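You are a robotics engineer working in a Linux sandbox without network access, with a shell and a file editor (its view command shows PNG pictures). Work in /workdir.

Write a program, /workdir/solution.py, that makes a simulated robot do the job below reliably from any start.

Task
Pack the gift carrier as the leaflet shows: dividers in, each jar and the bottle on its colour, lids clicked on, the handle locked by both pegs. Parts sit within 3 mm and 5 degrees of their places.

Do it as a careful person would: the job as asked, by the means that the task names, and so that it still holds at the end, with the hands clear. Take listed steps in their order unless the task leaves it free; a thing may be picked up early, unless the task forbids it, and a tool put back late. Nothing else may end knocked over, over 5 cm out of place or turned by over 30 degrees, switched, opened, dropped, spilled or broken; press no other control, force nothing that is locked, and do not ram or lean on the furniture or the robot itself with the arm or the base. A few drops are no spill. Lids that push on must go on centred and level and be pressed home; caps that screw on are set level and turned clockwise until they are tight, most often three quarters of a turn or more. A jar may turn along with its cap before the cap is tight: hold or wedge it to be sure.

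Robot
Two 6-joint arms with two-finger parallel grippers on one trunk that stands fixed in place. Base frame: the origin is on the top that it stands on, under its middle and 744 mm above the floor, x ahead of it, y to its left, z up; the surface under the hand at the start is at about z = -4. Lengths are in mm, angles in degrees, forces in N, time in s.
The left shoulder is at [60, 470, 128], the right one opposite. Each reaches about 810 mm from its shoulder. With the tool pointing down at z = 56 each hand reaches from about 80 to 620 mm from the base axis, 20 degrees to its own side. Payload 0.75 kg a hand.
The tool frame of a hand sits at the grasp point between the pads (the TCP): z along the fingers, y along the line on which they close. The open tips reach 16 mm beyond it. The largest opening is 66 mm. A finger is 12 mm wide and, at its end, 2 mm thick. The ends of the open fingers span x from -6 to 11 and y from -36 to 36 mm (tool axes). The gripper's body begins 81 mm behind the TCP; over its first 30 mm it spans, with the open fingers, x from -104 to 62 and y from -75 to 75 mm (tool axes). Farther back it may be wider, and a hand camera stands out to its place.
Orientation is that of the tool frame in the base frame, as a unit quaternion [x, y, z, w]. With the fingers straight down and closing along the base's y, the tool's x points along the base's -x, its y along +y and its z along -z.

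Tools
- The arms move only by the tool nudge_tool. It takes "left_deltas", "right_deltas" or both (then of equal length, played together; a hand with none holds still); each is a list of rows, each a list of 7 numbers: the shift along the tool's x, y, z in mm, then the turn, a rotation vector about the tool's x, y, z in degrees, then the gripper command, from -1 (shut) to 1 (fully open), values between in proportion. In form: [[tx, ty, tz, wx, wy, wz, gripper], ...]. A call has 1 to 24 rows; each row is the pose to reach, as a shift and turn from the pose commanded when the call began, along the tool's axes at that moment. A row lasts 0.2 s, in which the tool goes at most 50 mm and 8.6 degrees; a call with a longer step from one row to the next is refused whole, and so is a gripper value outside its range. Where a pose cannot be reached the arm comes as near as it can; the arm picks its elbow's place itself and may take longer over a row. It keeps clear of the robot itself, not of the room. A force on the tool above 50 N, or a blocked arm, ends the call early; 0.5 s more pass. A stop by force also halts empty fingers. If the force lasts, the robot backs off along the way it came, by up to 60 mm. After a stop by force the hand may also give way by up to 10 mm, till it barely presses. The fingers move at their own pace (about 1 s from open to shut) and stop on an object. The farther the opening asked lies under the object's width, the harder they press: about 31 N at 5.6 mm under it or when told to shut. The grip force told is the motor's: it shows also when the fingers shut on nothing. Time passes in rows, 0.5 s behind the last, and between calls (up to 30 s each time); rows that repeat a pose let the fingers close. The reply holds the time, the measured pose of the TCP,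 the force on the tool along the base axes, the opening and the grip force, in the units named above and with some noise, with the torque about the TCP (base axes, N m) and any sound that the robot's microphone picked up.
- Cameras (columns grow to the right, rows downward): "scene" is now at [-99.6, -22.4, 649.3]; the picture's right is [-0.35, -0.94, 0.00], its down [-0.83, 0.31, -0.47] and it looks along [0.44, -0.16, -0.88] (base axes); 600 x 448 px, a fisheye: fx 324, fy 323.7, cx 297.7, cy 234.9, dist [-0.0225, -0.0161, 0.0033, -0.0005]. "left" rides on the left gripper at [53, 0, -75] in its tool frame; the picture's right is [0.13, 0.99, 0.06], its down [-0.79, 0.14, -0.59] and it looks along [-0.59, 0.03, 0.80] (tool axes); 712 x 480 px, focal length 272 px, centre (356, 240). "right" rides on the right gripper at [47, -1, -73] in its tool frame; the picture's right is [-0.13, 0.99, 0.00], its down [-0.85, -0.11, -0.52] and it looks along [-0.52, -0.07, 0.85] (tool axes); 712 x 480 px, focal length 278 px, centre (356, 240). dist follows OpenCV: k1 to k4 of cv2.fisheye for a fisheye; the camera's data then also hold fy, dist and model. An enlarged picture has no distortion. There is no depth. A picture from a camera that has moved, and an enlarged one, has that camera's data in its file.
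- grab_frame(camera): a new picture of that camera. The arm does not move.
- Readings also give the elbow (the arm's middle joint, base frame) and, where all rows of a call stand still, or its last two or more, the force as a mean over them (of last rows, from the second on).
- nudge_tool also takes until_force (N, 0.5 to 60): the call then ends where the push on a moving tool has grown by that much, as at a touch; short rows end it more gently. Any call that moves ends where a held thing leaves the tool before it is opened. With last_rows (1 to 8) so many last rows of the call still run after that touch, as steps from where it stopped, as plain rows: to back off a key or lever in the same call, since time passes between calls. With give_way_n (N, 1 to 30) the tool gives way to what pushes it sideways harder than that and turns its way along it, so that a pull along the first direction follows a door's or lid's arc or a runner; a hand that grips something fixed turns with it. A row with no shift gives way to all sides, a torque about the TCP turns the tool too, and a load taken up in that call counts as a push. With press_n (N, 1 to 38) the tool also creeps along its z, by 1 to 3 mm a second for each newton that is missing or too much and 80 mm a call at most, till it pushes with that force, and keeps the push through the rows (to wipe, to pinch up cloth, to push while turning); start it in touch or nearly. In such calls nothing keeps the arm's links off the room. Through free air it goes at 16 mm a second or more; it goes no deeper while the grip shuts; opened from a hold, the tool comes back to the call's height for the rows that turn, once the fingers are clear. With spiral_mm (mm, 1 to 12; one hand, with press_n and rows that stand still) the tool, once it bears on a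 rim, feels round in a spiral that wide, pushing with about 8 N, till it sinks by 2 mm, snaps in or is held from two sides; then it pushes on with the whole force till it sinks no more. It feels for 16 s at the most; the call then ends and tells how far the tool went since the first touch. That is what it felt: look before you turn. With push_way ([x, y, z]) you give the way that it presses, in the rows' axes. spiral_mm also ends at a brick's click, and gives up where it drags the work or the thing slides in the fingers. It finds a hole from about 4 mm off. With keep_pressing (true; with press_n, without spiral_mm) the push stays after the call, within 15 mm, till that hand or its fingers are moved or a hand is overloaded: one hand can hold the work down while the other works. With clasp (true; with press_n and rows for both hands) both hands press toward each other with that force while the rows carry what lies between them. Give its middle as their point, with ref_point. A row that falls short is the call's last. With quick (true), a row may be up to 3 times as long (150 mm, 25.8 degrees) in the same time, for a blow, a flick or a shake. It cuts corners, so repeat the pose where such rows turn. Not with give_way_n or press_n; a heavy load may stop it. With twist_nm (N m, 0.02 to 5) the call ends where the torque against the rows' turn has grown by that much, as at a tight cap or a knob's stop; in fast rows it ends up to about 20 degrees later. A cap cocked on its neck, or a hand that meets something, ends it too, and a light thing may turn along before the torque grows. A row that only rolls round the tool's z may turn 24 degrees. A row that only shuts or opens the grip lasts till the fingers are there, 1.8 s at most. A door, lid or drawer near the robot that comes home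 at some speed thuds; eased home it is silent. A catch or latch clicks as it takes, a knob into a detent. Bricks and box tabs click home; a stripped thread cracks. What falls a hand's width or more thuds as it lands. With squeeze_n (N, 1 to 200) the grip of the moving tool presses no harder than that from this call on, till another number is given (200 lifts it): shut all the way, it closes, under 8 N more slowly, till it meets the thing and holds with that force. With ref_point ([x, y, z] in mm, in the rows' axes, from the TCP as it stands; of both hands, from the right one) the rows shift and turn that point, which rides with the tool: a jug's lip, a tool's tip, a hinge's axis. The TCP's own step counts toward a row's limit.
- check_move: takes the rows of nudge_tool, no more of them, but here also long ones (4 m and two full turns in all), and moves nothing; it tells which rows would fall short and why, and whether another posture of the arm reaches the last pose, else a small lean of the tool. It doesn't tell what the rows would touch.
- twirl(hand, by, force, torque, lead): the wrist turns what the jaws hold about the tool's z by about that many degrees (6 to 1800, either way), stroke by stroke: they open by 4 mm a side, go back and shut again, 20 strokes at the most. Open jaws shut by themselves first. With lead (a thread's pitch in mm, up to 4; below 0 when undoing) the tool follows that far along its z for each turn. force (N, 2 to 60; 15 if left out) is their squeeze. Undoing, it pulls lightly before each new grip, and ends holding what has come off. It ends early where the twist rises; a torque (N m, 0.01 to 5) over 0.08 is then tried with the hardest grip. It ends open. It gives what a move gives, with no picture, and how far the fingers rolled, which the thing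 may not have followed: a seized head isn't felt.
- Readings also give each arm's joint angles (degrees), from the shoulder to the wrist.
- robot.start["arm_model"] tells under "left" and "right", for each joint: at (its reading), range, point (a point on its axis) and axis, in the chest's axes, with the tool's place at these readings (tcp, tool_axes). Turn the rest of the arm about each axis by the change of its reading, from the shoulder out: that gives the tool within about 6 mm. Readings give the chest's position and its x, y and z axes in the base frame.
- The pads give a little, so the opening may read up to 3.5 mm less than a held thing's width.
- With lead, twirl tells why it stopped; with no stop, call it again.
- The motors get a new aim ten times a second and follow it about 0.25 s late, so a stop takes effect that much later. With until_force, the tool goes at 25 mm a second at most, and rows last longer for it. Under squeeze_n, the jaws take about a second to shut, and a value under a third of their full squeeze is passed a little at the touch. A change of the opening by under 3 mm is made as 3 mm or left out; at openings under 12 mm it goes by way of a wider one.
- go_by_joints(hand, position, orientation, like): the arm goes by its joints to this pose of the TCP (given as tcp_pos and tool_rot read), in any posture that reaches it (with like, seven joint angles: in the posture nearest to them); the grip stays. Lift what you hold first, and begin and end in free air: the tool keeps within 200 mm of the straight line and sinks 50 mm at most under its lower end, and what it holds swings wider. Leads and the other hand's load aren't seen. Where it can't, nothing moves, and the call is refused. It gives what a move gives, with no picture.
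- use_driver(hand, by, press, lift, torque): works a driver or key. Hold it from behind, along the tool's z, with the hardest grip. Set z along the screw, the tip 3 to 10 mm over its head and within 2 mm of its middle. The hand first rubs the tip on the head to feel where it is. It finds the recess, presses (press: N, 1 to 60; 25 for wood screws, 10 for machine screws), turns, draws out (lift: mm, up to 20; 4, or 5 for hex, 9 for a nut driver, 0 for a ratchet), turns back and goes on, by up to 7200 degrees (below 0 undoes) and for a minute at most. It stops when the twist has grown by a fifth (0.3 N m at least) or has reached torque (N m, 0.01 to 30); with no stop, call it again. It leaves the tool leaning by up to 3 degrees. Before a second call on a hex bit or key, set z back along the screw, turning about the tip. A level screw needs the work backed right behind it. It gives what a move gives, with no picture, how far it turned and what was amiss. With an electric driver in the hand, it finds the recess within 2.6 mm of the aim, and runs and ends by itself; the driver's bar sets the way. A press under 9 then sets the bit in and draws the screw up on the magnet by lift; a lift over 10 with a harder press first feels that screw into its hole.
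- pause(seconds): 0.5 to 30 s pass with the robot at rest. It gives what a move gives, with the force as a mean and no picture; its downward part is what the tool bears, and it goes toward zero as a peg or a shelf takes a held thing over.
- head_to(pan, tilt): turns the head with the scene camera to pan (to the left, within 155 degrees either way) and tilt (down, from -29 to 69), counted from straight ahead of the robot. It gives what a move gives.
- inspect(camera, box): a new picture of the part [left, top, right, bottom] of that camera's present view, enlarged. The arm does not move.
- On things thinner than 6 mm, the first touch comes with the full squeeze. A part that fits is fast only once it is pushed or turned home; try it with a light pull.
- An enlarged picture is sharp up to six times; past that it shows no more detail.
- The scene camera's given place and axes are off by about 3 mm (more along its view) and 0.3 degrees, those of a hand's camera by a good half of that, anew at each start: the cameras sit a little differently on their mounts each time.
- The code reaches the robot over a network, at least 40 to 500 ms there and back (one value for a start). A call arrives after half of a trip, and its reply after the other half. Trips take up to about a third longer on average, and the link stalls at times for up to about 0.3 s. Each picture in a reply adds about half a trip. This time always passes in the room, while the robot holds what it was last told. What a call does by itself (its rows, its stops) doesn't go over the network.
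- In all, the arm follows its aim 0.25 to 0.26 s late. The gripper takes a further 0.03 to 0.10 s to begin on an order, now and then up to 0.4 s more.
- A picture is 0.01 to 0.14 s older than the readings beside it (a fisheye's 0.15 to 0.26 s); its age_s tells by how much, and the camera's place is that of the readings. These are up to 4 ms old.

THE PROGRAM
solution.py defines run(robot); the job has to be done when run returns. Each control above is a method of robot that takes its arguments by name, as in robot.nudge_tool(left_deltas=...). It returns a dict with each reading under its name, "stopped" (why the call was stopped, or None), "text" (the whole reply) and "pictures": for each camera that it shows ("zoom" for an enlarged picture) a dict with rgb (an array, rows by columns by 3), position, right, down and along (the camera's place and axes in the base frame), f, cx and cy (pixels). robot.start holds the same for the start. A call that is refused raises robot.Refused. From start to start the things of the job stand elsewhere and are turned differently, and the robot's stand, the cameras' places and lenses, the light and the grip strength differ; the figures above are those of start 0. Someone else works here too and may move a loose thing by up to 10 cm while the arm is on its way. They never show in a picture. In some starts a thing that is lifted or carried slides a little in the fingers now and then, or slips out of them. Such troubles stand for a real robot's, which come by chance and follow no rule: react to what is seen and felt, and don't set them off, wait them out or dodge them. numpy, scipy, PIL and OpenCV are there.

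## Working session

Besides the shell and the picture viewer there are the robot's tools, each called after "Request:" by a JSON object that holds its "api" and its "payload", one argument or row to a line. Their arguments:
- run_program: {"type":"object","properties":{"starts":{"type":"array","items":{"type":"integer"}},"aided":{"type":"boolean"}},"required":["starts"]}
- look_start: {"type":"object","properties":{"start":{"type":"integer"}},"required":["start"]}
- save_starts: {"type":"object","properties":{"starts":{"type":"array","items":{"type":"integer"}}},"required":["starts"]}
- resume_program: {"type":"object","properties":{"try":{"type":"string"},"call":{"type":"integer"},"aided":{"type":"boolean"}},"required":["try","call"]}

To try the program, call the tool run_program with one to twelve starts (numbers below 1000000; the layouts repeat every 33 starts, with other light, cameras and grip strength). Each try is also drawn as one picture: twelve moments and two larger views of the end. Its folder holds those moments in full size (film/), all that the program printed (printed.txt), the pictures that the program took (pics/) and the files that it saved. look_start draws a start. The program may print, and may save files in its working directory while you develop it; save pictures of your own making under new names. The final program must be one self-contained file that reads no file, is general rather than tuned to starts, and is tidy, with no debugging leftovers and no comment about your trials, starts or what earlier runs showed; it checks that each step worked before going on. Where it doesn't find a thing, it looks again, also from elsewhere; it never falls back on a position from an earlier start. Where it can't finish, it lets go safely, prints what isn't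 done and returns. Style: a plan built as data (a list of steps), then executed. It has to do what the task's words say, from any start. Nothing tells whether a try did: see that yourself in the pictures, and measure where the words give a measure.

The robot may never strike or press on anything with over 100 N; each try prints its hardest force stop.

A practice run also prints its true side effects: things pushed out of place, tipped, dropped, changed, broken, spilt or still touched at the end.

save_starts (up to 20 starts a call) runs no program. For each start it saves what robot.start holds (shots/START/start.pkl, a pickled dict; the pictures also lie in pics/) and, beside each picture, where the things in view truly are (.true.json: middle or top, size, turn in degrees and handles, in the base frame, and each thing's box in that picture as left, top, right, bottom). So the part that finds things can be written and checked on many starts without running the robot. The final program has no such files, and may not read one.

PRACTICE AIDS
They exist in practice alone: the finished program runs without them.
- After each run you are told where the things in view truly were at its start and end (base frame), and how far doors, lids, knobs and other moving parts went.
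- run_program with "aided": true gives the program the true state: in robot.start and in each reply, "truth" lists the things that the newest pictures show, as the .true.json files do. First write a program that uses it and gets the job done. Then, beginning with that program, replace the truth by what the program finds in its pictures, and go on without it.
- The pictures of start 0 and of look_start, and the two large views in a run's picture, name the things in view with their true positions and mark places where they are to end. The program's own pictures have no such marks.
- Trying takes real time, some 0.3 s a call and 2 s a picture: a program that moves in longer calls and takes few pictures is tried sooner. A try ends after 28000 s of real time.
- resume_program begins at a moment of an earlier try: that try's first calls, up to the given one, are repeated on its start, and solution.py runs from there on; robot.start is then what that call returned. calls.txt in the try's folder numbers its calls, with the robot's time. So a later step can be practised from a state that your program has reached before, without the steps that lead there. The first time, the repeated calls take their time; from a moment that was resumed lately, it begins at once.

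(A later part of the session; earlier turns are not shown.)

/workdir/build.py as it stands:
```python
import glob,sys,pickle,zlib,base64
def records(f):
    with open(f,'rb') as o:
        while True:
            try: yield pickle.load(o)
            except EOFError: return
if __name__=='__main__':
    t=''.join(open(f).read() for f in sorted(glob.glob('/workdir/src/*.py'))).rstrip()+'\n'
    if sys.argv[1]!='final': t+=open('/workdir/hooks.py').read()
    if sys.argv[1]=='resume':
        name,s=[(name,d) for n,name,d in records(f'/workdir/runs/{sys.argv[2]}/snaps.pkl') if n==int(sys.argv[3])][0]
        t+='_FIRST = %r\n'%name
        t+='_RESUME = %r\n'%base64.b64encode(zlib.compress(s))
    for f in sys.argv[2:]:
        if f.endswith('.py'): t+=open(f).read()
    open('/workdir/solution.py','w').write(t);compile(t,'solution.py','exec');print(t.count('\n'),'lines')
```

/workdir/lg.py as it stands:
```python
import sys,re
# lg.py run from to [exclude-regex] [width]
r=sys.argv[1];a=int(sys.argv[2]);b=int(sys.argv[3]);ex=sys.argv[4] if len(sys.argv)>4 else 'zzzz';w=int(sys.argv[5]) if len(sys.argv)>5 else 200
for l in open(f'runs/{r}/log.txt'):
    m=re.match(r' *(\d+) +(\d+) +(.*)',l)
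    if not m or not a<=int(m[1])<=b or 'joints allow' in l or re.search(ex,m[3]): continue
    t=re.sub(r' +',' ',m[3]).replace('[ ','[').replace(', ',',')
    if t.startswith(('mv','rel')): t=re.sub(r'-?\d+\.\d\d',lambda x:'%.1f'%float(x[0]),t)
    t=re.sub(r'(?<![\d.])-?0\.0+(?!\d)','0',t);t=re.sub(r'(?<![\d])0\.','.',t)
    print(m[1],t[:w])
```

Request:
{"api": "run_program", "payload": {
  "starts": [10,12,16,19,0,1,3,4,9,38,39,40],
  "aided": true
}}

```text
start 10: the program ran to its end; ended at 912 s after 702 calls; force stops 0; side effects: none; picture: runs/022_start10/film.png
truly, at the start (base frame, mm): gift carrier middle [271.0, 23.0, 12.0], turned -94.0 degrees; long divider middle [330.0, 243.0, 11.0], turned 114.0 degrees; short divider middle [294.0, 227.0, 11.0], turned 114.0 degrees; short divider middle [258.0, 211.0, 11.0], turned 114.0 degrees; star anise jar middle [333.0, -141.0, 21.0], turned -103.0 degrees; cinnamon jar middle [331.0, -214.0, 21.0], turned 177.0 degrees; clove jar middle [310.0, -327.0, 21.0], turned 112.0 degrees; cardamom jar middle [229.0, -329.0, 21.0], turned 30.0 degrees; coriander jar middle [406.0, -355.0, 21.0], turned -35.0 degrees; fish sauce bottle middle [458.0, -255.0, 36.0], turned -63.0 degrees; carrying handle middle [417.0, 158.0, 52.0], turned -95.0 degrees; locking peg middle [241.0, 404.0, -2.0], turned 159.0 degrees; locking peg middle [151.0, -248.0, -2.0], turned -121.0 degrees; jar lid middle [115.0, -108.0, -2.0], turned -64.0 degrees; jar lid middle [204.0, 457.0, -2.0], turned -49.0 degrees; jar lid middle [188.0, -466.0, -2.0], turned -120.0 degrees
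truly, at the end (base frame, mm): gift carrier middle [272.0, 21.0, 12.0], turned -94.0 degrees; long divider middle [272.0, 21.0, 17.0], turned 86.0 degrees; short divider middle [270.0, -8.0, 17.0], turned 176.0 degrees; short divider middle [274.0, 50.0, 17.0], turned -4.0 degrees; star anise jar middle [246.0, 81.0, 30.0], turned -114.0 degrees; cinnamon jar middle [242.0, 22.0, 30.0], turned -164.0 degrees; clove jar middle [240.0, -35.0, 30.0], turned 123.0 degrees; cardamom jar middle [305.0, 78.0, 30.0], turned -64.0 degrees; coriander jar middle [297.0, -40.0, 30.0], turned -16.0 degrees; fish sauce bottle middle [301.0, 19.0, 46.0], turned -37.0 degrees; carrying handle middle [272.0, 21.0, 60.0], turned -94.0 degrees; locking peg middle [280.0, 137.0, 17.0], turned 86.0 degrees; locking peg middle [264.0, -94.0, 17.0], turned -94.0 degrees; jar lid middle [242.0, 22.0, 58.0], turned -98.0 degrees; jar lid middle [297.0, -40.0, 58.0], turned 146.0 degrees; jar lid middle [305.0, 78.0, 58.0], turned 154.0 degrees
The carrier is packed and its handle is locked.
calls 702 cpu 76

start 12: the program ran to its end; ended at 889 s after 723 calls; force stops 0; side effects: none; picture: runs/022_start12/film.png
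truly, at the start (base frame, mm): gift carrier middle [304.0, -9.0, 23.0], turned -89.0 degrees; long divider middle [182.0, 182.0, 22.0], turned 69.0 degrees; short divider middle [141.0, 198.0, 22.0], turned 69.0 degrees; short divider middle [101.0, 213.0, 22.0], turned 69.0 degrees; star anise jar middle [472.0, -194.0, 33.0], turned -92.0 degrees; cinnamon jar middle [406.0, -410.0, 33.0], turned -29.0 degrees; cardamom jar middle [320.0, -379.0, 33.0], turned 103.0 degrees; clove jar middle [324.0, -186.0, 33.0], turned -5.0 degrees; coriander jar middle [401.0, -191.0, 33.0], turned -89.0 degrees; fish sauce bottle middle [308.0, -308.0, 50.0], turned -46.0 degrees; carrying handle middle [481.0, 159.0, 67.0], turned -101.0 degrees; locking peg middle [323.0, 200.0, 8.0], turned -137.0 degrees; locking peg middle [147.0, -325.0, 8.0], turned 169.0 degrees; jar lid middle [136.0, -188.0, 8.0], turned 37.0 degrees; jar lid middle [190.0, -266.0, 8.0], turned -78.0 degrees; jar lid middle [206.0, 438.0, 8.0], turned -176.0 degrees
truly, at the end (base frame, mm): gift carrier middle [304.0, -11.0, 23.0], turned -89.0 degrees; long divider middle [304.0, -11.0, 29.0], turned 91.0 degrees; short divider middle [303.0, 20.0, 29.0], turned 1.0 degrees; short divider middle [305.0, -43.0, 29.0], turned 1.0 degrees; star anise jar middle [270.0, 52.0, 44.0], turned -60.0 degrees; cinnamon jar middle [272.0, -13.0, 44.0], turned 17.0 degrees; cardamom jar middle [274.0, -77.0, 44.0], turned 89.0 degrees; clove jar middle [335.0, 54.0, 44.0], turned -26.0 degrees; coriander jar middle [339.0, -74.0, 44.0], turned -80.0 degrees; fish sauce bottle middle [337.0, -10.0, 61.0], turned -36.0 degrees; carrying handle middle [305.0, -10.0, 76.0], turned -89.0 degrees; locking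 peg middle [307.0, -139.0, 29.0], turned -89.0 degrees; locking peg middle [301.0, 116.0, 29.0], turned 91.0 degrees; jar lid middle [274.0, -77.0, 74.0], turned 24.0 degrees; jar lid middle [270.0, 52.0, 74.0], turned 164.0 degrees; jar lid middle [339.0, -74.0, 74.0], turned -86.0 degrees
The carrier is packed and its handle is locked.
calls 723 cpu 72

start 16: the program ran to its end; ended at 1128 s after 910 calls; force stops 0; side effects: none; picture: runs/022_start16/film.png
truly, at the start (base frame, mm): gift carrier middle [285.0, 85.0, 14.0], turned -93.0 degrees; long divider middle [350.0, 310.0, 13.0], turned 97.0 degrees; short divider middle [310.0, 305.0, 13.0], turned 97.0 degrees; short divider middle [270.0, 300.0, 13.0], turned 97.0 degrees; star anise jar middle [199.0, -348.0, 23.0], turned -114.0 degrees; cinnamon jar middle [315.0, -103.0, 23.0], turned -126.0 degrees; cardamom jar middle [337.0, -337.0, 23.0], turned -149.0 degrees; clove jar middle [264.0, -212.0, 23.0], turned 115.0 degrees; coriander jar middle [364.0, -222.0, 23.0], turned 13.0 degrees; fish sauce bottle middle [432.0, -124.0, 39.0], turned -156.0 degrees; carrying handle middle [416.0, 249.0, 55.0], turned -91.0 degrees; locking peg middle [406.0, 95.0, 0.0], turned 58.0 degrees; locking peg middle [381.0, 461.0, 0.0], turned -165.0 degrees; jar lid middle [118.0, 3.0, 0.0], turned -25.0 degrees; jar lid middle [101.0, -130.0, 0.0], turned -43.0 degrees; jar lid middle [65.0, -231.0, 0.0], turned -101.0 degrees
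truly, at the end (base frame, mm): gift carrier middle [278.0, 90.0, 14.0], turned -88.0 degrees; long divider middle [278.0, 90.0, 19.0], turned 92.0 degrees; short divider middle [277.0, 120.0, 19.0], turned -178.0 degrees; short divider middle [278.0, 60.0, 19.0], turned -178.0 degrees; star anise jar middle [245.0, 150.0, 33.0], turned 101.0 degrees; cinnamon jar middle [247.0, 90.0, 33.0], turned -108.0 degrees; cardamom jar middle [248.0, 30.0, 33.0], turned -132.0 degrees; clove jar middle [306.0, 151.0, 33.0], turned -24.0 degrees; coriander jar middle [309.0, 31.0, 33.0], turned 22.0 degrees; fish sauce bottle middle [308.0, 92.0, 49.0], turned -115.0 degrees; carrying handle middle [278.0, 89.0, 63.0], turned -88.0 degrees; locking peg middle [281.0, -29.0, 20.0], turned -89.0 degrees; locking peg middle [273.0, 209.0, 20.0], turned 92.0 degrees; jar lid middle [248.0, 30.0, 61.0], turned 23.0 degrees; jar lid middle [247.0, 90.0, 61.0], turned 2.0 degrees; jar lid middle [309.0, 31.0, 61.0], turned 141.0 degrees
long divider: the left hand finds no clear way
long divider: the left hand finds no clear way
long divider: the left hand finds no clear way
long divider: the left hand finds no clear way
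long divider: the left hand finds no clear way
jar 3: the jar is not where it was seen
jar 3: jar 3 is 3.1 mm and 0.0 degrees off its place
jar 5: jar 5 is 1.9 mm and 0.0 degrees off its place
lid 5: jar 5 is 2.4 mm and 0.0 degrees off its place
peg 2: the peg does not go home
The carrier is packed and its handle is locked.
calls 910 cpu 125

start 19: the program ran to its end; ended at 806 s after 638 calls; force stops 0; side effects: none; picture: runs/022_start19/film.png
truly, at the start (base frame, mm): gift carrier middle [205.0, -24.0, 17.0], turned 83.0 degrees; long divider middle [199.0, 261.0, 16.0], turned 142.0 degrees; short divider middle [173.0, 228.0, 16.0], turned 142.0 degrees; short divider middle [146.0, 195.0, 16.0], turned 142.0 degrees; star anise jar middle [408.0, -164.0, 26.0], turned -75.0 degrees; cinnamon jar middle [271.0, -176.0, 26.0], turned -88.0 degrees; clove jar middle [289.0, -275.0, 26.0], turned 110.0 degrees; cardamom jar middle [404.0, -319.0, 26.0], turned -76.0 degrees; coriander jar middle [246.0, -390.0, 26.0], turned -69.0 degrees; fish sauce bottle middle [341.0, -156.0, 43.0], turned -38.0 degrees; carrying handle middle [322.0, 203.0, 60.0], turned -82.0 degrees; locking peg middle [46.0, 314.0, 2.0], turned 22.0 degrees; locking peg middle [110.0, -309.0, 2.0], turned -177.0 degrees; jar lid middle [72.0, -204.0, 2.0], turned -75.0 degrees; jar lid middle [148.0, -254.0, 2.0], turned -112.0 degrees; jar lid middle [365.0, 378.0, 2.0], turned 17.0 degrees
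truly, at the end (base frame, mm): gift carrier middle [204.0, -24.0, 17.0], turned 83.0 degrees; long divider middle [204.0, -24.0, 22.0], turned 83.0 degrees; short divider middle [201.0, -57.0, 22.0], turned -7.0 degrees; short divider middle [207.0, 8.0, 22.0], turned 174.0 degrees; star anise jar middle [228.0, -92.0, 37.0], turned -52.0 degrees; cinnamon jar middle [236.0, -28.0, 37.0], turned -110.0 degrees; clove jar middle [243.0, 36.0, 37.0], turned 118.0 degrees; cardamom jar middle [166.0, -83.0, 37.0], turned -54.0 degrees; coriander jar middle [181.0, 43.0, 37.0], turned -16.0 degrees; fish sauce bottle middle [173.0, -21.0, 54.0], turned -45.0 degrees; carrying handle middle [204.0, -24.0, 69.0], turned -97.0 degrees; locking peg middle [46.0, 314.0, 2.0], turned 22.0 degrees; locking peg middle [110.0, -309.0, 2.0], turned -177.0 degrees; jar lid middle [181.0, 43.0, 67.0], turned -23.0 degrees; jar lid middle [166.0, -83.0, 67.0], turned -74.0 degrees; jar lid middle [236.0, -28.0, 67.0], turned -20.0 degrees
handle: the left arm was stopped: stopped in row 6 (left hand): the held thing left the tool; the commanded pose is now the measured one
peg 1: no hand can take the peg to its place
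peg 1: no hand can take the peg to its place
peg 1: no hand can take the peg to its place
peg 1: no hand can take the peg to its place
peg 1: no hand can take the peg to its place
peg 1: no hand can take the peg to its place
peg 1: no hand can take the peg to its place
peg 1: no hand can take the peg to its place
Not done: peg 1, peg 2, last check
calls 638 cpu 82

start 0: the program ran to its end; ended at 960 s after 766 calls; force stops 0; side effects: none; picture: runs/022_start0/film.png
truly, at the start (base frame, mm): gift carrier middle [211.0, -16.0, 17.0], turned -93.0 degrees; long divider middle [268.0, 279.0, 16.0], turned 70.0 degrees; short divider middle [231.0, 292.0, 16.0], turned 71.0 degrees; short divider middle [195.0, 306.0, 16.0], turned -111.0 degrees; star anise jar middle [299.0, -139.0, 26.0], turned -97.0 degrees; cinnamon jar middle [398.0, -411.0, 26.0], turned -76.0 degrees; clove jar middle [320.0, -195.0, 26.0], turned -51.0 degrees; cardamom jar middle [336.0, -359.0, 26.0], turned -23.0 degrees; coriander jar middle [343.0, -289.0, 26.0], turned -42.0 degrees; fish sauce bottle middle [424.0, -223.0, 42.0], turned -48.0 degrees; carrying handle middle [378.0, 134.0, 57.0], turned -98.0 degrees; locking peg middle [133.0, 255.0, 4.0], turned 108.0 degrees; locking peg middle [365.0, 312.0, 4.0], turned 64.0 degrees; jar lid middle [89.0, -142.0, 3.0], turned -64.0 degrees; jar lid middle [233.0, -222.0, 3.0], turned 32.0 degrees; jar lid middle [220.0, -282.0, 3.0], turned 111.0 degrees
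truly, at the end (base frame, mm): gift carrier middle [209.0, -17.0, 17.0], turned -92.0 degrees; long divider middle [209.0, -17.0, 22.0], turned 88.0 degrees; short divider middle [208.0, -47.0, 22.0], turned -2.0 degrees; short divider middle [210.0, 13.0, 22.0], turned 177.0 degrees; star anise jar middle [182.0, 44.0, 36.0], turned -152.0 degrees; cinnamon jar middle [180.0, -16.0, 36.0], turned -51.0 degrees; clove jar middle [177.0, -75.0, 36.0], turned -91.0 degrees; cardamom jar middle [241.0, 39.0, 36.0], turned 5.0 degrees; coriander jar middle [236.0, -76.0, 36.0], turned -52.0 degrees; fish sauce bottle middle [240.0, -17.0, 52.0], turned -42.0 degrees; carrying handle middle [209.0, -17.0, 65.0], turned -92.0 degrees; locking peg middle [214.0, 99.0, 23.0], turned 88.0 degrees; locking peg middle [205.0, -133.0, 23.0], turned -92.0 degrees; jar lid middle [182.0, 44.0, 63.0], turned -96.0 degrees; jar lid middle [180.0, -16.0, 63.0], turned 15.0 degrees; jar lid middle [236.0, -76.0, 63.0], turned 123.0 degrees
lid 4: jar 4 is 2.2 mm and 0.0 degrees off its place
check of the cells: jar 2 is 2.1 mm and 0.0 degrees off its place
check of the cells: jar 3 is 1.9 mm and 0.0 degrees off its place
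The carrier is packed and its handle is locked.
calls 766 cpu 94

start 1: the program ran to its end; ended at 1145 s after 640 calls; force stops 0; side effects: none; picture: runs/022_start1/film.png
truly, at the start (base frame, mm): gift carrier middle [297.0, 101.0, 15.0], turned 87.0 degrees; long divider middle [331.0, 333.0, 14.0], turned 92.0 degrees; short divider middle [292.0, 331.0, 14.0], turned 92.0 degrees; short divider middle [253.0, 329.0, 14.0], turned 92.0 degrees; star anise jar middle [342.0, -157.0, 23.0], turned -91.0 degrees; cinnamon jar middle [397.0, -216.0, 23.0], turned -173.0 degrees; clove jar middle [444.0, -125.0, 23.0], turned -151.0 degrees; cardamom jar middle [429.0, -322.0, 23.0], turned 113.0 degrees; coriander jar middle [370.0, -88.0, 23.0], turned -95.0 degrees; fish sauce bottle middle [321.0, -273.0, 39.0], turned 168.0 degrees; carrying handle middle [444.0, 208.0, 55.0], turned -100.0 degrees; locking peg middle [150.0, 329.0, 1.0], turned 84.0 degrees; locking peg middle [96.0, -224.0, 1.0], turned 13.0 degrees; jar lid middle [180.0, 55.0, 1.0], turned 55.0 degrees; jar lid middle [127.0, -90.0, 1.0], turned -5.0 degrees; jar lid middle [397.0, 421.0, 1.0], turned -98.0 degrees
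truly, at the end (base frame, mm): gift carrier middle [297.0, 100.0, 15.0], turned 87.0 degrees; long divider middle [297.0, 101.0, 20.0], turned 87.0 degrees; short divider middle [295.0, 71.0, 20.0], turned 177.0 degrees; short divider middle [299.0, 130.0, 20.0], turned -3.0 degrees; star anise jar middle [324.0, 40.0, 33.0], turned -86.0 degrees; cinnamon jar middle [327.0, 98.0, 33.0], turned -108.0 degrees; clove jar middle [329.0, 158.0, 33.0], turned -37.0 degrees; cardamom jar middle [265.0, 44.0, 33.0], turned 133.0 degrees; coriander jar middle [270.0, 161.0, 33.0], turned -90.0 degrees; fish sauce bottle middle [268.0, 102.0, 49.0], turned -164.0 degrees; carrying handle middle [297.0, 100.0, 63.0], turned -93.0 degrees; locking peg middle [303.0, 216.0, 20.0], turned 87.0 degrees; locking peg middle [291.0, -15.0, 20.0], turned -93.0 degrees; jar lid middle [327.0, 98.0, 61.0], turned 22.0 degrees; jar lid middle [265.0, 44.0, 61.0], turned -35.0 degrees; jar lid middle [324.0, 40.0, 61.0], turned -129.0 degrees
The carrier is packed and its handle is locked.
calls 640 cpu 71

start 3: the program ran to its end; ended at 927 s after 634 calls; force stops 0; side effects: none; picture: runs/022_start3/film.png
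truly, at the start (base frame, mm): gift carrier middle [219.0, 52.0, 18.0], turned -99.0 degrees; long divider middle [219.0, 261.0, 17.0], turned 71.0 degrees; short divider middle [184.0, 273.0, 17.0], turned 71.0 degrees; short divider middle [149.0, 285.0, 17.0], turned 71.0 degrees; star anise jar middle [232.0, -289.0, 26.0], turned 19.0 degrees; cinnamon jar middle [413.0, -235.0, 26.0], turned -88.0 degrees; cardamom jar middle [404.0, -305.0, 26.0], turned -67.0 degrees; clove jar middle [270.0, -183.0, 26.0], turned -109.0 degrees; coriander jar middle [358.0, -133.0, 26.0], turned 169.0 degrees; fish sauce bottle middle [365.0, -395.0, 41.0], turned 129.0 degrees; carrying handle middle [406.0, 67.0, 56.0], turned -103.0 degrees; locking peg middle [96.0, -189.0, 5.0], turned -65.0 degrees; jar lid middle [173.0, -135.0, 5.0], turned 90.0 degrees; jar lid middle [315.0, 293.0, 5.0], turned -123.0 degrees; jar lid middle [64.0, -233.0, 5.0], turned 69.0 degrees; jar lid middle [391.0, -76.0, 5.0], turned 69.0 degrees
truly, at the end (base frame, mm): gift carrier middle [219.0, 53.0, 18.0], turned -99.0 degrees; long divider middle [219.0, 53.0, 22.0], turned 81.0 degrees; short divider middle [214.0, 26.0, 22.0], turned -9.0 degrees; short divider middle [223.0, 79.0, 22.0], turned -9.0 degrees; star anise jar middle [201.0, 112.0, 35.0], turned -21.0 degrees; cinnamon jar middle [192.0, 58.0, 35.0], turned 0.0 degrees; cardamom jar middle [183.0, 2.0, 35.0], turned -84.0 degrees; clove jar middle [254.0, 102.0, 35.0], turned -95.0 degrees; coriander jar middle [237.0, -7.0, 35.0], turned 160.0 degrees; fish sauce bottle middle [246.0, 48.0, 50.0], turned -136.0 degrees; carrying handle middle [219.0, 52.0, 63.0], turned -99.0 degrees; locking peg middle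 [201.0, -55.0, 23.0], turned -99.0 degrees; locking peg middle [236.0, 161.0, 23.0], turned 81.0 degrees; jar lid middle [201.0, 112.0, 61.0], turned 98.0 degrees; jar lid middle [183.0, 2.0, 61.0], turned -148.0 degrees; jar lid middle [254.0, 102.0, 61.0], turned -17.0 degrees
lid 1: the lid is not where it was seen
The carrier is packed and its handle is locked.
calls 634 cpu 94

start 4: the program ran to its end; ended at 1010 s after 659 calls; force stops 0; side effects: none; picture: runs/022_start4/film.png
truly, at the start (base frame, mm): gift carrier middle [291.0, 27.0, 18.0], turned -92.0 degrees; long divider middle [236.0, 257.0, 17.0], turned 108.0 degrees; short divider middle [198.0, 245.0, 17.0], turned 108.0 degrees; short divider middle [160.0, 232.0, 17.0], turned 108.0 degrees; star anise jar middle [387.0, -262.0, 27.0], turned 162.0 degrees; cinnamon jar middle [363.0, -155.0, 27.0], turned -86.0 degrees; clove jar middle [444.0, -361.0, 27.0], turned -59.0 degrees; cardamom jar middle [449.0, -186.0, 27.0], turned 42.0 degrees; coriander jar middle [271.0, -283.0, 27.0], turned -94.0 degrees; fish sauce bottle middle [212.0, -359.0, 43.0], turned -12.0 degrees; carrying handle middle [396.0, 200.0, 59.0], turned -83.0 degrees; locking peg middle [443.0, -76.0, 4.0], turned 61.0 degrees; locking peg middle [192.0, -188.0, 4.0], turned 102.0 degrees; jar lid middle [112.0, -66.0, 3.0], turned -55.0 degrees; jar lid middle [472.0, 386.0, 3.0], turned -91.0 degrees; jar lid middle [83.0, -296.0, 3.0], turned 173.0 degrees
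truly, at the end (base frame, mm): gift carrier middle [291.0, 27.0, 18.0], turned -92.0 degrees; long divider middle [291.0, 26.0, 23.0], turned 88.0 degrees; short divider middle [290.0, -4.0, 23.0], turned -2.0 degrees; short divider middle [292.0, 57.0, 23.0], turned 178.0 degrees; star anise jar middle [263.0, 87.0, 37.0], turned -161.0 degrees; cinnamon jar middle [261.0, 29.0, 37.0], turned -95.0 degrees; clove jar middle [259.0, -34.0, 37.0], turned 15.0 degrees; cardamom jar middle [323.0, 86.0, 37.0], turned 93.0 degrees; coriander jar middle [318.0, -34.0, 37.0], turned -80.0 degrees; fish sauce bottle middle [321.0, 26.0, 53.0], turned -88.0 degrees; carrying handle middle [291.0, 27.0, 67.0], turned -92.0 degrees; locking peg middle [295.0, 145.0, 23.0], turned 88.0 degrees; locking peg middle [288.0, -92.0, 23.0], turned -92.0 degrees; jar lid middle [259.0, -34.0, 65.0], turned -72.0 degrees; jar lid middle [261.0, 29.0, 65.0], turned -123.0 degrees; jar lid middle [318.0, -34.0, 65.0], turned 67.0 degrees
jar 1: the jar is not where it was seen
The carrier is packed and its handle is locked.
calls 659 cpu 73

start 9: the program ran to its end; ended at 761 s after 629 calls; force stops 0; side effects: none; picture: runs/022_start9/film.png
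truly, at the start (base frame, mm): gift carrier middle [273.0, 31.0, 16.0], turned -85.0 degrees; long divider middle [339.0, 266.0, 15.0], turned 79.0 degrees; short divider middle [300.0, 274.0, 15.0], turned 79.0 degrees; short divider middle [261.0, 281.0, 15.0], turned 79.0 degrees; star anise jar middle [448.0, -347.0, 25.0], turned -86.0 degrees; cinnamon jar middle [175.0, -246.0, 25.0], turned 16.0 degrees; clove jar middle [295.0, -179.0, 25.0], turned 9.0 degrees; cardamom jar middle [312.0, -297.0, 25.0], turned -93.0 degrees; coriander jar middle [426.0, -223.0, 25.0], turned -153.0 degrees; fish sauce bottle middle [353.0, -251.0, 41.0], turned 22.0 degrees; carrying handle middle [424.0, 153.0, 57.0], turned -100.0 degrees; locking peg middle [195.0, 415.0, 2.0], turned 21.0 degrees; locking peg middle [240.0, -195.0, 2.0], turned 17.0 degrees; jar lid middle [142.0, -165.0, 1.0], turned 58.0 degrees; jar lid middle [502.0, 304.0, 1.0], turned -93.0 degrees; jar lid middle [172.0, -345.0, 1.0], turned -69.0 degrees
truly, at the end (base frame, mm): gift carrier middle [273.0, 31.0, 16.0], turned -85.0 degrees; long divider middle [273.0, 31.0, 21.0], turned 95.0 degrees; short divider middle [276.0, 2.0, 21.0], turned -175.0 degrees; short divider middle [271.0, 61.0, 21.0], turned -175.0 degrees; star anise jar middle [239.0, 88.0, 35.0], turned -37.0 degrees; cinnamon jar middle [242.0, 28.0, 35.0], turned -109.0 degrees; clove jar middle [248.0, -32.0, 35.0], turned 13.0 degrees; cardamom jar middle [298.0, 93.0, 35.0], turned -66.0 degrees; coriander jar middle [308.0, -25.0, 35.0], turned -156.0 degrees; fish sauce bottle middle [302.0, 34.0, 51.0], turned 34.0 degrees; carrying handle middle [273.0, 30.0, 65.0], turned -85.0 degrees; locking peg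 middle [263.0, 149.0, 21.0], turned 95.0 degrees; locking peg middle [283.0, -87.0, 21.0], turned -85.0 degrees; jar lid middle [242.0, 28.0, 63.0], turned 33.0 degrees; jar lid middle [239.0, 88.0, 63.0], turned -179.0 degrees; jar lid middle [298.0, 93.0, 63.0], turned 176.0 degrees
The carrier is packed and its handle is locked.
calls 629 cpu 65

start 38: the program ran to its end; ended at 837 s after 677 calls; force stops 0; side effects: none; picture: runs/022_start38/film.png
truly, at the start (base frame, mm): gift carrier middle [271.0, 44.0, 15.0], turned -87.0 degrees; long divider middle [311.0, 274.0, 14.0], turned 93.0 degrees; short divider middle [269.0, 271.0, 14.0], turned 93.0 degrees; short divider middle [228.0, 269.0, 14.0], turned 93.0 degrees; star anise jar middle [321.0, -198.0, 24.0], turned -74.0 degrees; cinnamon jar middle [410.0, -105.0, 24.0], turned -74.0 degrees; clove jar middle [319.0, -358.0, 24.0], turned 88.0 degrees; cardamom jar middle [464.0, -207.0, 24.0], turned -114.0 degrees; coriander jar middle [304.0, -126.0, 24.0], turned 22.0 degrees; fish sauce bottle middle [476.0, -316.0, 41.0], turned -32.0 degrees; carrying handle middle [377.0, 231.0, 58.0], turned -92.0 degrees; locking peg middle [208.0, -170.0, 0.0], turned 130.0 degrees; locking peg middle [216.0, -294.0, 0.0], turned 111.0 degrees; jar lid middle [111.0, 326.0, 0.0], turned 5.0 degrees; jar lid middle [237.0, -236.0, 0.0], turned 62.0 degrees; jar lid middle [186.0, 381.0, 0.0], turned -71.0 degrees
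truly, at the end (base frame, mm): gift carrier middle [272.0, 47.0, 15.0], turned -89.0 degrees; long divider middle [273.0, 47.0, 20.0], turned 91.0 degrees; short divider middle [274.0, 16.0, 20.0], turned -179.0 degrees; short divider middle [272.0, 78.0, 20.0], turned -179.0 degrees; star anise jar middle [240.0, 109.0, 35.0], turned -74.0 degrees; cinnamon jar middle [240.0, 45.0, 35.0], turned -51.0 degrees; clove jar middle [242.0, -16.0, 35.0], turned 126.0 degrees; cardamom jar middle [303.0, 110.0, 35.0], turned -46.0 degrees; coriander jar middle [304.0, -16.0, 35.0], turned 0.0 degrees; fish sauce bottle middle [303.0, 47.0, 51.0], turned -21.0 degrees; carrying handle middle [273.0, 47.0, 66.0], turned -89.0 degrees; locking peg middle [275.0, -77.0, 20.0], turned -89.0 degrees; locking peg middle [269.0, 170.0, 20.0], turned 91.0 degrees; jar lid middle [304.0, -16.0, 64.0], turned -84.0 degrees; jar lid middle [242.0, -16.0, 64.0], turned 49.0 degrees; jar lid middle [303.0, 110.0, 64.0], turned 5.0 degrees
jar 1: the jar is not where it was seen
The carrier is packed and its handle is locked.
calls 677 cpu 77

start 39: the program ran to its end; ended at 369 s after 260 calls; force stops 1, the hardest at 54 N; side effects: gift cross is still touched; picture: runs/022_start39/film.png
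truly, at the start (base frame, mm): gift carrier middle [183.0, 8.0, 15.0], turned -97.0 degrees; long divider middle [119.0, 263.0, 14.0], turned 80.0 degrees; short divider middle [82.0, 270.0, 14.0], turned 80.0 degrees; short divider middle [46.0, 277.0, 14.0], turned 80.0 degrees; star anise jar middle [206.0, -184.0, 24.0], turned -91.0 degrees; cinnamon jar middle [169.0, -250.0, 24.0], turned -155.0 degrees; cardamom jar middle [327.0, -386.0, 24.0], turned -111.0 degrees; clove jar middle [294.0, -168.0, 24.0], turned -101.0 degrees; coriander jar middle [207.0, -382.0, 24.0], turned 81.0 degrees; fish sauce bottle middle [371.0, -298.0, 38.0], turned 175.0 degrees; carrying handle middle [365.0, 138.0, 53.0], turned -81.0 degrees; locking peg middle [292.0, -18.0, 2.0], turned -63.0 degrees; locking peg middle [137.0, -139.0, 2.0], turned 112.0 degrees; jar lid middle [24.0, -153.0, 2.0], turned -102.0 degrees; jar lid middle [221.0, 384.0, 2.0], turned 23.0 degrees; jar lid middle [23.0, -272.0, 2.0], turned -73.0 degrees
truly, at the end (base frame, mm): gift carrier middle [250.0, 40.0, 15.0], turned -93.0 degrees; long divider middle [250.0, 40.0, 20.0], turned 87.0 degrees; short divider middle [313.0, 463.0, 243.0], turned 125.0 degrees; short divider middle [46.0, 277.0, 14.0], turned 80.0 degrees; star anise jar middle [206.0, -184.0, 24.0], turned -91.0 degrees; cinnamon jar middle [169.0, -250.0, 24.0], turned -155.0 degrees; cardamom jar middle [327.0, -386.0, 24.0], turned -111.0 degrees; clove jar middle [294.0, -168.0, 24.0], turned -101.0 degrees; coriander jar middle [207.0, -382.0, 24.0], turned 81.0 degrees; fish sauce bottle middle [371.0, -298.0, 38.0], turned 175.0 degrees; carrying handle middle [372.0, 155.0, 9.0], turned -91.0 degrees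; locking peg middle [316.0, -14.0, 2.0], turned -93.0 degrees; locking peg middle [137.0, -139.0, 2.0], turned 112.0 degrees; jar lid middle [24.0, -153.0, 2.0], turned -102.0 degrees; jar lid middle [221.0, 384.0, 2.0], turned 23.0 degrees; jar lid middle [23.0, -272.0, 2.0], turned -73.0 degrees
short divider 1: the left arm was stopped: stopped in row 10 (left hand): the force on the tool passed its limit at 54 N (the readings are from after the stop); the commanded pose is now the measured one
short divider 1: there is no room to set the short divider down
short divider 1: there is no room to set the short divider down
short divider 1: there is no room to set the short divider down
short divider 1: there is no room to set the short divider down
short divider 1: there is no room to set the short divider down
short divider 1: there is no room to set the short divider down
short divider 1: there is no room to set the short divider down
The left hand is not parked: there is no room to set the short divider down
Not done: short divider 1, short divider 2, jar 1, jar 2, jar 3, jar 4, jar 5, bottle, lid 1, lid 2, lid 3, lid 4, lid 5, check of the cells, handle, peg 1, peg 2, last check
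calls 260 cpu 118

start 40: the program ran to its end; ended at 859 s after 662 calls; force stops 0; side effects: none; picture: runs/022_start40/film.png
truly, at the start (base frame, mm): gift carrier middle [261.0, -2.0, 11.0], turned -93.0 degrees; long divider middle [233.0, 274.0, 10.0], turned 54.0 degrees; short divider middle [203.0, 296.0, 10.0], turned 54.0 degrees; short divider middle [173.0, 317.0, 10.0], turned 54.0 degrees; star anise jar middle [345.0, -402.0, 19.0], turned 146.0 degrees; cinnamon jar middle [314.0, -230.0, 19.0], turned -133.0 degrees; clove jar middle [279.0, -320.0, 19.0], turned -20.0 degrees; cardamom jar middle [469.0, -202.0, 19.0], turned -11.0 degrees; coriander jar middle [367.0, -202.0, 19.0], turned -170.0 degrees; fish sauce bottle middle [445.0, -329.0, 34.0], turned -74.0 degrees; carrying handle middle [397.0, 128.0, 49.0], turned -88.0 degrees; locking peg middle [154.0, -222.0, -2.0], turned -78.0 degrees; locking peg middle [453.0, -136.0, -2.0], turned -80.0 degrees; jar lid middle [258.0, 476.0, -2.0], turned -107.0 degrees; jar lid middle [224.0, -219.0, -2.0], turned 162.0 degrees; jar lid middle [114.0, -278.0, -2.0], turned -58.0 degrees
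truly, at the end (base frame, mm): gift carrier middle [261.0, -1.0, 11.0], turned -93.0 degrees; long divider middle [261.0, -1.0, 15.0], turned 87.0 degrees; short divider middle [260.0, -29.0, 15.0], turned 177.0 degrees; short divider middle [263.0, 27.0, 15.0], turned -3.0 degrees; star anise jar middle [236.0, 54.0, 28.0], turned -179.0 degrees; cinnamon jar middle [233.0, 1.0, 28.0], turned -114.0 degrees; clove jar middle [229.0, -56.0, 28.0], turned -3.0 degrees; cardamom jar middle [291.0, 53.0, 28.0], turned 1.0 degrees; coriander jar middle [285.0, -58.0, 28.0], turned -165.0 degrees; fish sauce bottle middle [288.0, -3.0, 43.0], turned -77.0 degrees; carrying handle middle [261.0, -1.0, 56.0], turned -93.0 degrees; locking peg middle [268.0, 108.0, 16.0], turned 87.0 degrees; jar lid middle [233.0, 1.0, 54.0], turned -152.0 degrees; jar lid middle [229.0, -56.0, 54.0], turned 144.0 degrees; jar lid middle [291.0, 53.0, 54.0], turned 162.0 degrees; jar lid middle [236.0, 54.0, 54.0], turned 1.0 degrees
jar 1: the jar is not where it was seen
handle: the left arm was stopped: stopped in row 5 (left hand): the held thing left the tool; the commanded pose is now the measured one
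The carrier is packed and its handle is locked.
calls 662 cpu 79
```

```bash
cd /workdir && python3 chk.py $(cd runs; ls -d 022_*) ; grep -n "SETBACK\|TEXT" runs/022_start39/log.txt | head -8 | cut -c1-250; python3 lg.py 022_start39 38 125 'XXXX' 230 | tail -90
```

```text
022_start0 div 0.5 1.1 0.1 end j0.9 j1.5 b1.5 j0.7 j1.1 j1.0 h0.6/2 p0.8/3 p0.5/4 | true jars 1.2 0.2 0.8 1.6 0.9 1.8 tilts p4 p4 snaps 5 watches 46
022_start1 div 0.7 0.4 0.9 end j0.7 j0.8 j0.7 j0.9 j0.6 b0.5 h0.2/2 p0.2/8 p0.4/5 | true jars 0.7 1.0 0.7 1.0 0.9 0.4 tilts p4 p4 snaps 5 watches 37
022_start10 div 0.4 2.2 0.4 end j1.1 j1.2 j0.9 j0.8 j0.3 b0.2 h0.1/2 p0.6/8 p0.7/6 | true jars 1.2 1.5 1.4 0.4 0.7 0.4 tilts p4 p4 snaps 5 watches 42
022_start12 div 0.6 1.6 1.7 end j0.8 j0.7 j0.2 j1.3 j0.6 b0.9 h1.0/2 p0.6/7 p0.7/3 | true jars 0.6 1.0 0.9 0.3 1.6 0.9 tilts p4 p4 snaps 5 watches 44
022_start16 div 0.6 0.3 0.2 end j1.8 j0.9 j0.9 j0.3 b0.7 j0.8 h0.6/2 p0.4/3 p0.6/4 | true jars 1.2 1.1 1.8 0.5 0.5 1.1 tilts p4 p4 snaps 5 watches 55
022_start19 div 0.1 1.3 0.4 end h0.6 | true jars 0.8 0.4 0.7 1.5 0.9 1.1 tilts  snaps 5 watches 33
022_start3 div 0.7 0.2 1.1 end j0.2 j1.8 j0.8 j0.2 j0.9 b0.1 h0.3/2 p0.4/7 p0.2/5 | true jars 0.8 0.8 0.8 1.6 0.9 0.6 tilts p4 p4 snaps 5 watches 37
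022_start38 div 0.6 2.3 0.9 end j0.7 j0.9 j0.9 j0.6 j0.9 b0.3 h0.9/2 p0.2/3 p0.6/7 | true jars 0.9 1.2 0.6 1.3 1.3 0.6 tilts p4 p4 snaps 5 watches 43
022_start39 div 0.2 end l0.2 | true jars  tilts  snaps 0 watches 15
022_start4 div 0.7 2.3 1.2 end j1.2 j1.4 j0.5 j0.6 j0.6 b0.6 h0.5/2 p0.5/2 p0.6/7 | true jars 0.6 1.4 1.7 0.2 1.5 0.3 tilts p4 p4 snaps 5 watches 37
022_start40 div 0.6 1.2 0.5 end j1.4 j0.8 j1.3 j0.2 j0.5 b0.8 h0.5/2 p0.3/5 p0.3/4 | true jars 2.0 0.8 1.6 1.3 0.7 0.9 tilts p4 p4 snaps 5 watches 37
022_start9 div 0.1 2.4 2.6 end j0.5 j0.7 j1.3 j1.1 j0.6 b0.9 h0.6/2 p0.8/5 p0.4/4 | true jars 1.0 1.2 0.7 0.4 1.3 1.0 tilts p4 p4 snaps 5 watches 37
442: 201   273    TEXT stops so far: 1, the hardest at 54 N | stopped in row 10 (left hand): the force on the tool passed its limit at 54 N (the readings are from after the stop); the commanded pose is now the measured one
444: 201   273    SETBACK the left arm was stopped: stopped in row 10 (left hand): the force on the tool passed its limit at 54 N (the readings are from after the stop); the commanded pose is now the measured one
446: 202   275   TEXT stops so far: 1, the hardest at 54 N
448: 203   280   TEXT stops so far: 1, the hardest at 54 N
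449: 204   283   TEXT stops so far: 1, the hardest at 54 N
451: 205   284   TEXT stops so far: 1, the hardest at 54 N
452: 206   285   TEXT stops so far: 1, the hardest at 54 N
457: 212   285    SETBACK there is no room to set the short divider down
70 fit [70] carrier 0/0 | frame[0 0 0 0 0 0]
70 fit [68,69] long divider .82/126 | pads[-.1 0 .1 .1 0 0]
70 fit [68,69] long divider .82/126 | pads[-.1 0 .1 .1 0 0]
70 fit [68,69] long divider .81/126 carrier .86/372 | pads[0 0 0 -.1 0 0] carrier[0 0 0 0 0 0] tool[-.1 0 -.1 .1 0 0]
70 rel [-.5 -.1 25.9 .1 0 .1] pads [-1.1 .2 2.9 -.4 -.2 -.1] fix [.6 -.1 -.2 .2 -.1 0]
71 mv 3 [184.0 .6 54.8] miss [.2 .2 .2] [.1 .1 .2] gap 6.3
72 mv 3 [184.0 .6 46.1] miss [.1 .5 -.5] [.1 -.1 .2] gap 6.3
73 mv 3 [184.0 .6 37.5] miss [.1 .2 0] [.1 0 -.1] gap 6.3
74 mv 2 [184.0 .6 36.5] miss [0 -.3 .6] [0 .1 -.1] gap 6.3 push [0 0 -4.0]
75 mv 2 [184.1 .2 37.1] miss [-.1 .2 .1] [0 0 .1] gap 6.3
75 >let_go left carrier@[185,8,-6]
76 fingers 14.4 14.5
77 mv 5 [183.9 .7 66.3] miss [.9 -.1 .6] [-.3 -.2 0] gap 14.5
78 fit [78] carrier .84/271 | carrier[0 0 0 0 0 0]
80 fit [80] carrier 0/0 | frame[0 0 0 0 0 0]
80 >measure long divider@[185,8,3] left
80 fit [78,79] long divider .85/171 | long divider[0 -.3 -.1 -.5 -.1 0]
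80 fit [78,79] long divider .85/189 carrier .86/439 | long divider[0 0 .1 -.1 0 0] carrier[0 0 0 0 0 0] tool[-.1 -.1 0 0 0 0]
80 MEASURED long divider .2 .7 [-.13 -.10 -.28] [-.66 -.17 -.07] seat [0,0]
80 >perform short divider 1
80 >take left short divider@[86,271,-4] cost 7.2 tilt 12 seat q[-88,-1,133,5,60,10]
81 mv 22 [79.4 236.2 59.0] miss [-.4 -.1 .5] [-.1 -.2 .2] gap 19.5
81 >locate left short divider@[86,271,-4]
82 fit [82] short divider .88/46 | short divider[-.8 .9 .7 0 0 .3] tool[0 0 .7 0 0 0]
82 fit [82] short divider .88/46 | short divider[.4 0 .4 0 0 0] tool[0 0 .4 0 0 0]
83 fit [82,83] short divider .80/73 | short divider[-.2 .4 .3 0 0 .4]
83 fit [82] lid .83/38 | lid[-.9 .5 0 0 0 0]
84 mv 2 [78.6 236.0 50.1] miss [-1.1 .2 -.2] [.2 .2 0] gap 19.5
85 mv 4 [78.6 236.0 29.6] miss [-.2 -.2 -.1] [-.2 .2 -.2] gap 19.5
86 fingers 0 6.6
87 mv 6 [79.5 236.0 59.1] miss [.2 1.0 -.9] [.1 -.1 -.3] gap 6.6
87 >slot_in left
88 mv 19 [216.2 -23.8 78.9] miss [.8 .5 -.3] [-.1 -.2 -.1] gap 6.3
88 >watch left
89 fit [89] carrier .86/430 | carrier[0 .1 0 0 0 0]
91 fit [91] carrier 0/0 | frame[0 0 0 0 0 0]
91 fit [89,90] short divider .81/99 | pads[-2.8 -.3 2.9 -.4 .6 .1]
91 fit [89,90] short divider .70/103 | pads[3.4 .1 2.4 .1 -1.9 -.5]
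91 fit [89,90] short divider .81/101 carrier .87/659 | pads[-.7 0 .7 -.4 .1 .1] carrier[0 0 0 0 0 0] tool[.5 -.1 -.4 0 0 0]
91 rel [-2.5 -1.1 38.2 -.7 -.5 -.5] pads [-3.4 -.3 3.6 -.8 .6 .2] fix [.5 -.1 -.4 0 0 0]
92 mv 2 [213.5 -23.0 74.2] miss [.1 -.2 1.0] [-.1 .1 .1] gap 6.3
93 mv 1 [213.5 -23.0 74.2] miss [-.3 .5 -1.7] [-.1 0 .1] gap 6.3
94 mv 1 [213.5 -23.0 74.2] miss [.2 .2 -1.0] [-.1 0 .1] gap 6.3
95 mv 1 [213.5 -23.0 74.2] miss [.2 -.4 .7] [-.1 0 .1] gap 6.3
96 mv 5 [213.5 -23.0 65.2] miss [-.1 -.9 2.5] [-.2 .1 -.1] gap 6.3
96 >watch left
97 fit [97] carrier .86/415 | carrier[0 -.1 0 0 0 0]
99 fit [99] carrier 0/0 | frame[0 0 0 0 0 0]
99 fit [97,98] short divider .82/94 | pads[1.3 .1 -1.2 .3 -.2 .1]
99 fit [97,98] short divider .82/96 | pads[1.2 .1 -1.1 .2 -.2 .1]
99 fit [97,98] short divider .84/96 carrier .87/630 | pads[.3 -.1 -.2 .2 -.3 -.1] carrier[0 0 0 0 0 0] tool[-.2 .2 -.3 0 -.1 0]
99 rel [1.0 .7 29.4 .7 .5 0] pads [-1.9 -.3 2.1 -.3 .1 .2] fix [.3 .1 -.7 0 -.1 0]
100 mv 3 [214.8 -23.3 78.5] miss [-.3 -.5 -.4] [.1 .1 0] gap 6.3
101 mv 2 [215.0 -23.1 72.5] miss [.2 -.2 1.5] [-.1 0 .1] gap 6.3
102 mv 1 [215.0 -23.1 72.5] miss [0 .3 -2.0] [.1 .1 .1] gap 6.3
103 mv 1 [215.0 -23.1 72.5] miss [.1 .4 .3] [0 .1 -.1] gap 6.3
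104 mv 5 [215.0 -23.1 63.5] miss [-.9 .4 3.1] [.1 .2 -.2] gap 6.3
104 >watch left
105 fit [105] carrier .85/416 | carrier[.1 0 0 0 0 0]
107 fit [107] carrier 0/0 | frame[0 0 0 0 0 0]
107 fit [105,106] short divider .84/97 | pads[-.3 0 .3 -.6 .1 .1]
107 fit [105,106] short divider .84/97 | pads[-.3 0 .3 -.6 .1 .1]
107 fit [105,106] short divider .82/107 carrier .87/632 | pads[.1 0 .1 -.2 .3 0] carrier[0 0 0 0 0 0] tool[0 -.1 .1 0 0 0]
107 rel [1.1 -1.0 28.1 -.9 -.5 -.5] pads [-2.2 -.3 2.6 -1.2 .5 .3] fix [.3 -.1 -.6 0 -.1 -.1]
108 mv 4 [214.5 -22.9 56.9] miss [.5 -.6 7.4] [-.4 .2 -.2] gap 6.3
109 mv 3 [214.5 -22.9 56.9] miss [1.3 -.1 2.1] [-.3 -.1 .2] gap 6.3
110 mv 1 [214.5 -22.9 56.9] miss [1.5 .3 -.5] [.1 0 .2] gap 6.3
111 mv 1 [214.5 -22.9 56.9] miss [1.6 .2 -.8] [-.1 .1 .1] gap 6.3
112 mv 5 [214.5 -22.9 47.9] miss [1.6 .1 .7] [0 0 .3] gap 6.3
112 >watch left
113 fit [113] carrier .86/412 | carrier[.3 .4 0 0 0 .1]
115 fit [115] carrier 0/0 | frame[0 0 0 0 0 0]
115 fit [113,114] short divider .68/80 | pads[1.3 .3 .8 1.1 2.6 .1]
115 fit [113,114] short divider .68/78 | pads[1.5 .2 .6 1.0 2.7 .2]
115 fit [113,114] short divider .70/80 carrier .87/567 | pads[1.5 -.3 -1.5 0 .8 -.1] carrier[0 0 0 0 0 0] tool[.1 .2 0 .1 0 0]
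115 rel [1.8 .2 13.2 1.2 -3.5 .2] pads [.5 -.3 1.8 -.1 4.0 .3] fix [.3 .2 -.6 .1 -.1 0]
116 mv 4 [215.9 -23.0 62.0] miss [-1.5 -.4 -3.6] [0 .2 -.3] gap 6.3
117 mv 2 [216.1 -22.8 56.0] miss [-1.0 0 -.3] [0 -.3 -.1] gap 6.3
118 mv 1 [216.1 -22.8 56.0] miss [-1.0 -.3 -2.0] [0 0 -.3] gap 6.3
119 mv 1 [216.1 -22.8 56.0] miss [-.1 .1 -1.1] [.2 .2 0] gap 6.3
120 mv 1 [216.1 -22.8 56.0] miss [-.6 -.1 -1.1] [.1 0 .1] gap 6.3
121 mv 4 [216.1 -22.8 47.0] miss [-1.1 -.2 2.1] [.1 .3 -.2] gap 6.3
121 >watch left
122 fit [122] carrier .86/397 | carrier[0 0 0 0 0 0]
124 fit [124] carrier 0/0 | frame[0 0 0 0 0 0]
124 fit [122,123] short divider .71/82 | pads[1.6 -.1 -.9 -.5 2.3 -.2]
124 fit [122,123] short divider .74/82 | pads[.9 -.2 -.6 -.5 3.6 -.1]
124 fit [122,123] short divider .75/82 carrier .87/550 | pads[1.3 .1 -1.2 -.1 .6 0] carrier[0 0 0 0 0 0] tool[.1 -.3 -.1 0 0 0]
124 rel [4.2 -.3 15.5 -.6 -4.4 -.3] pads [2.5 -.3 -.2 -.7 8.2 .3] fix [.4 -.1 -.8 .1 -.1 0]
125 mv 3 [216.8 -22.9 60.3] miss [-1.7 -.2 -2.0] [.1 .4 -.1] gap 6.3
```

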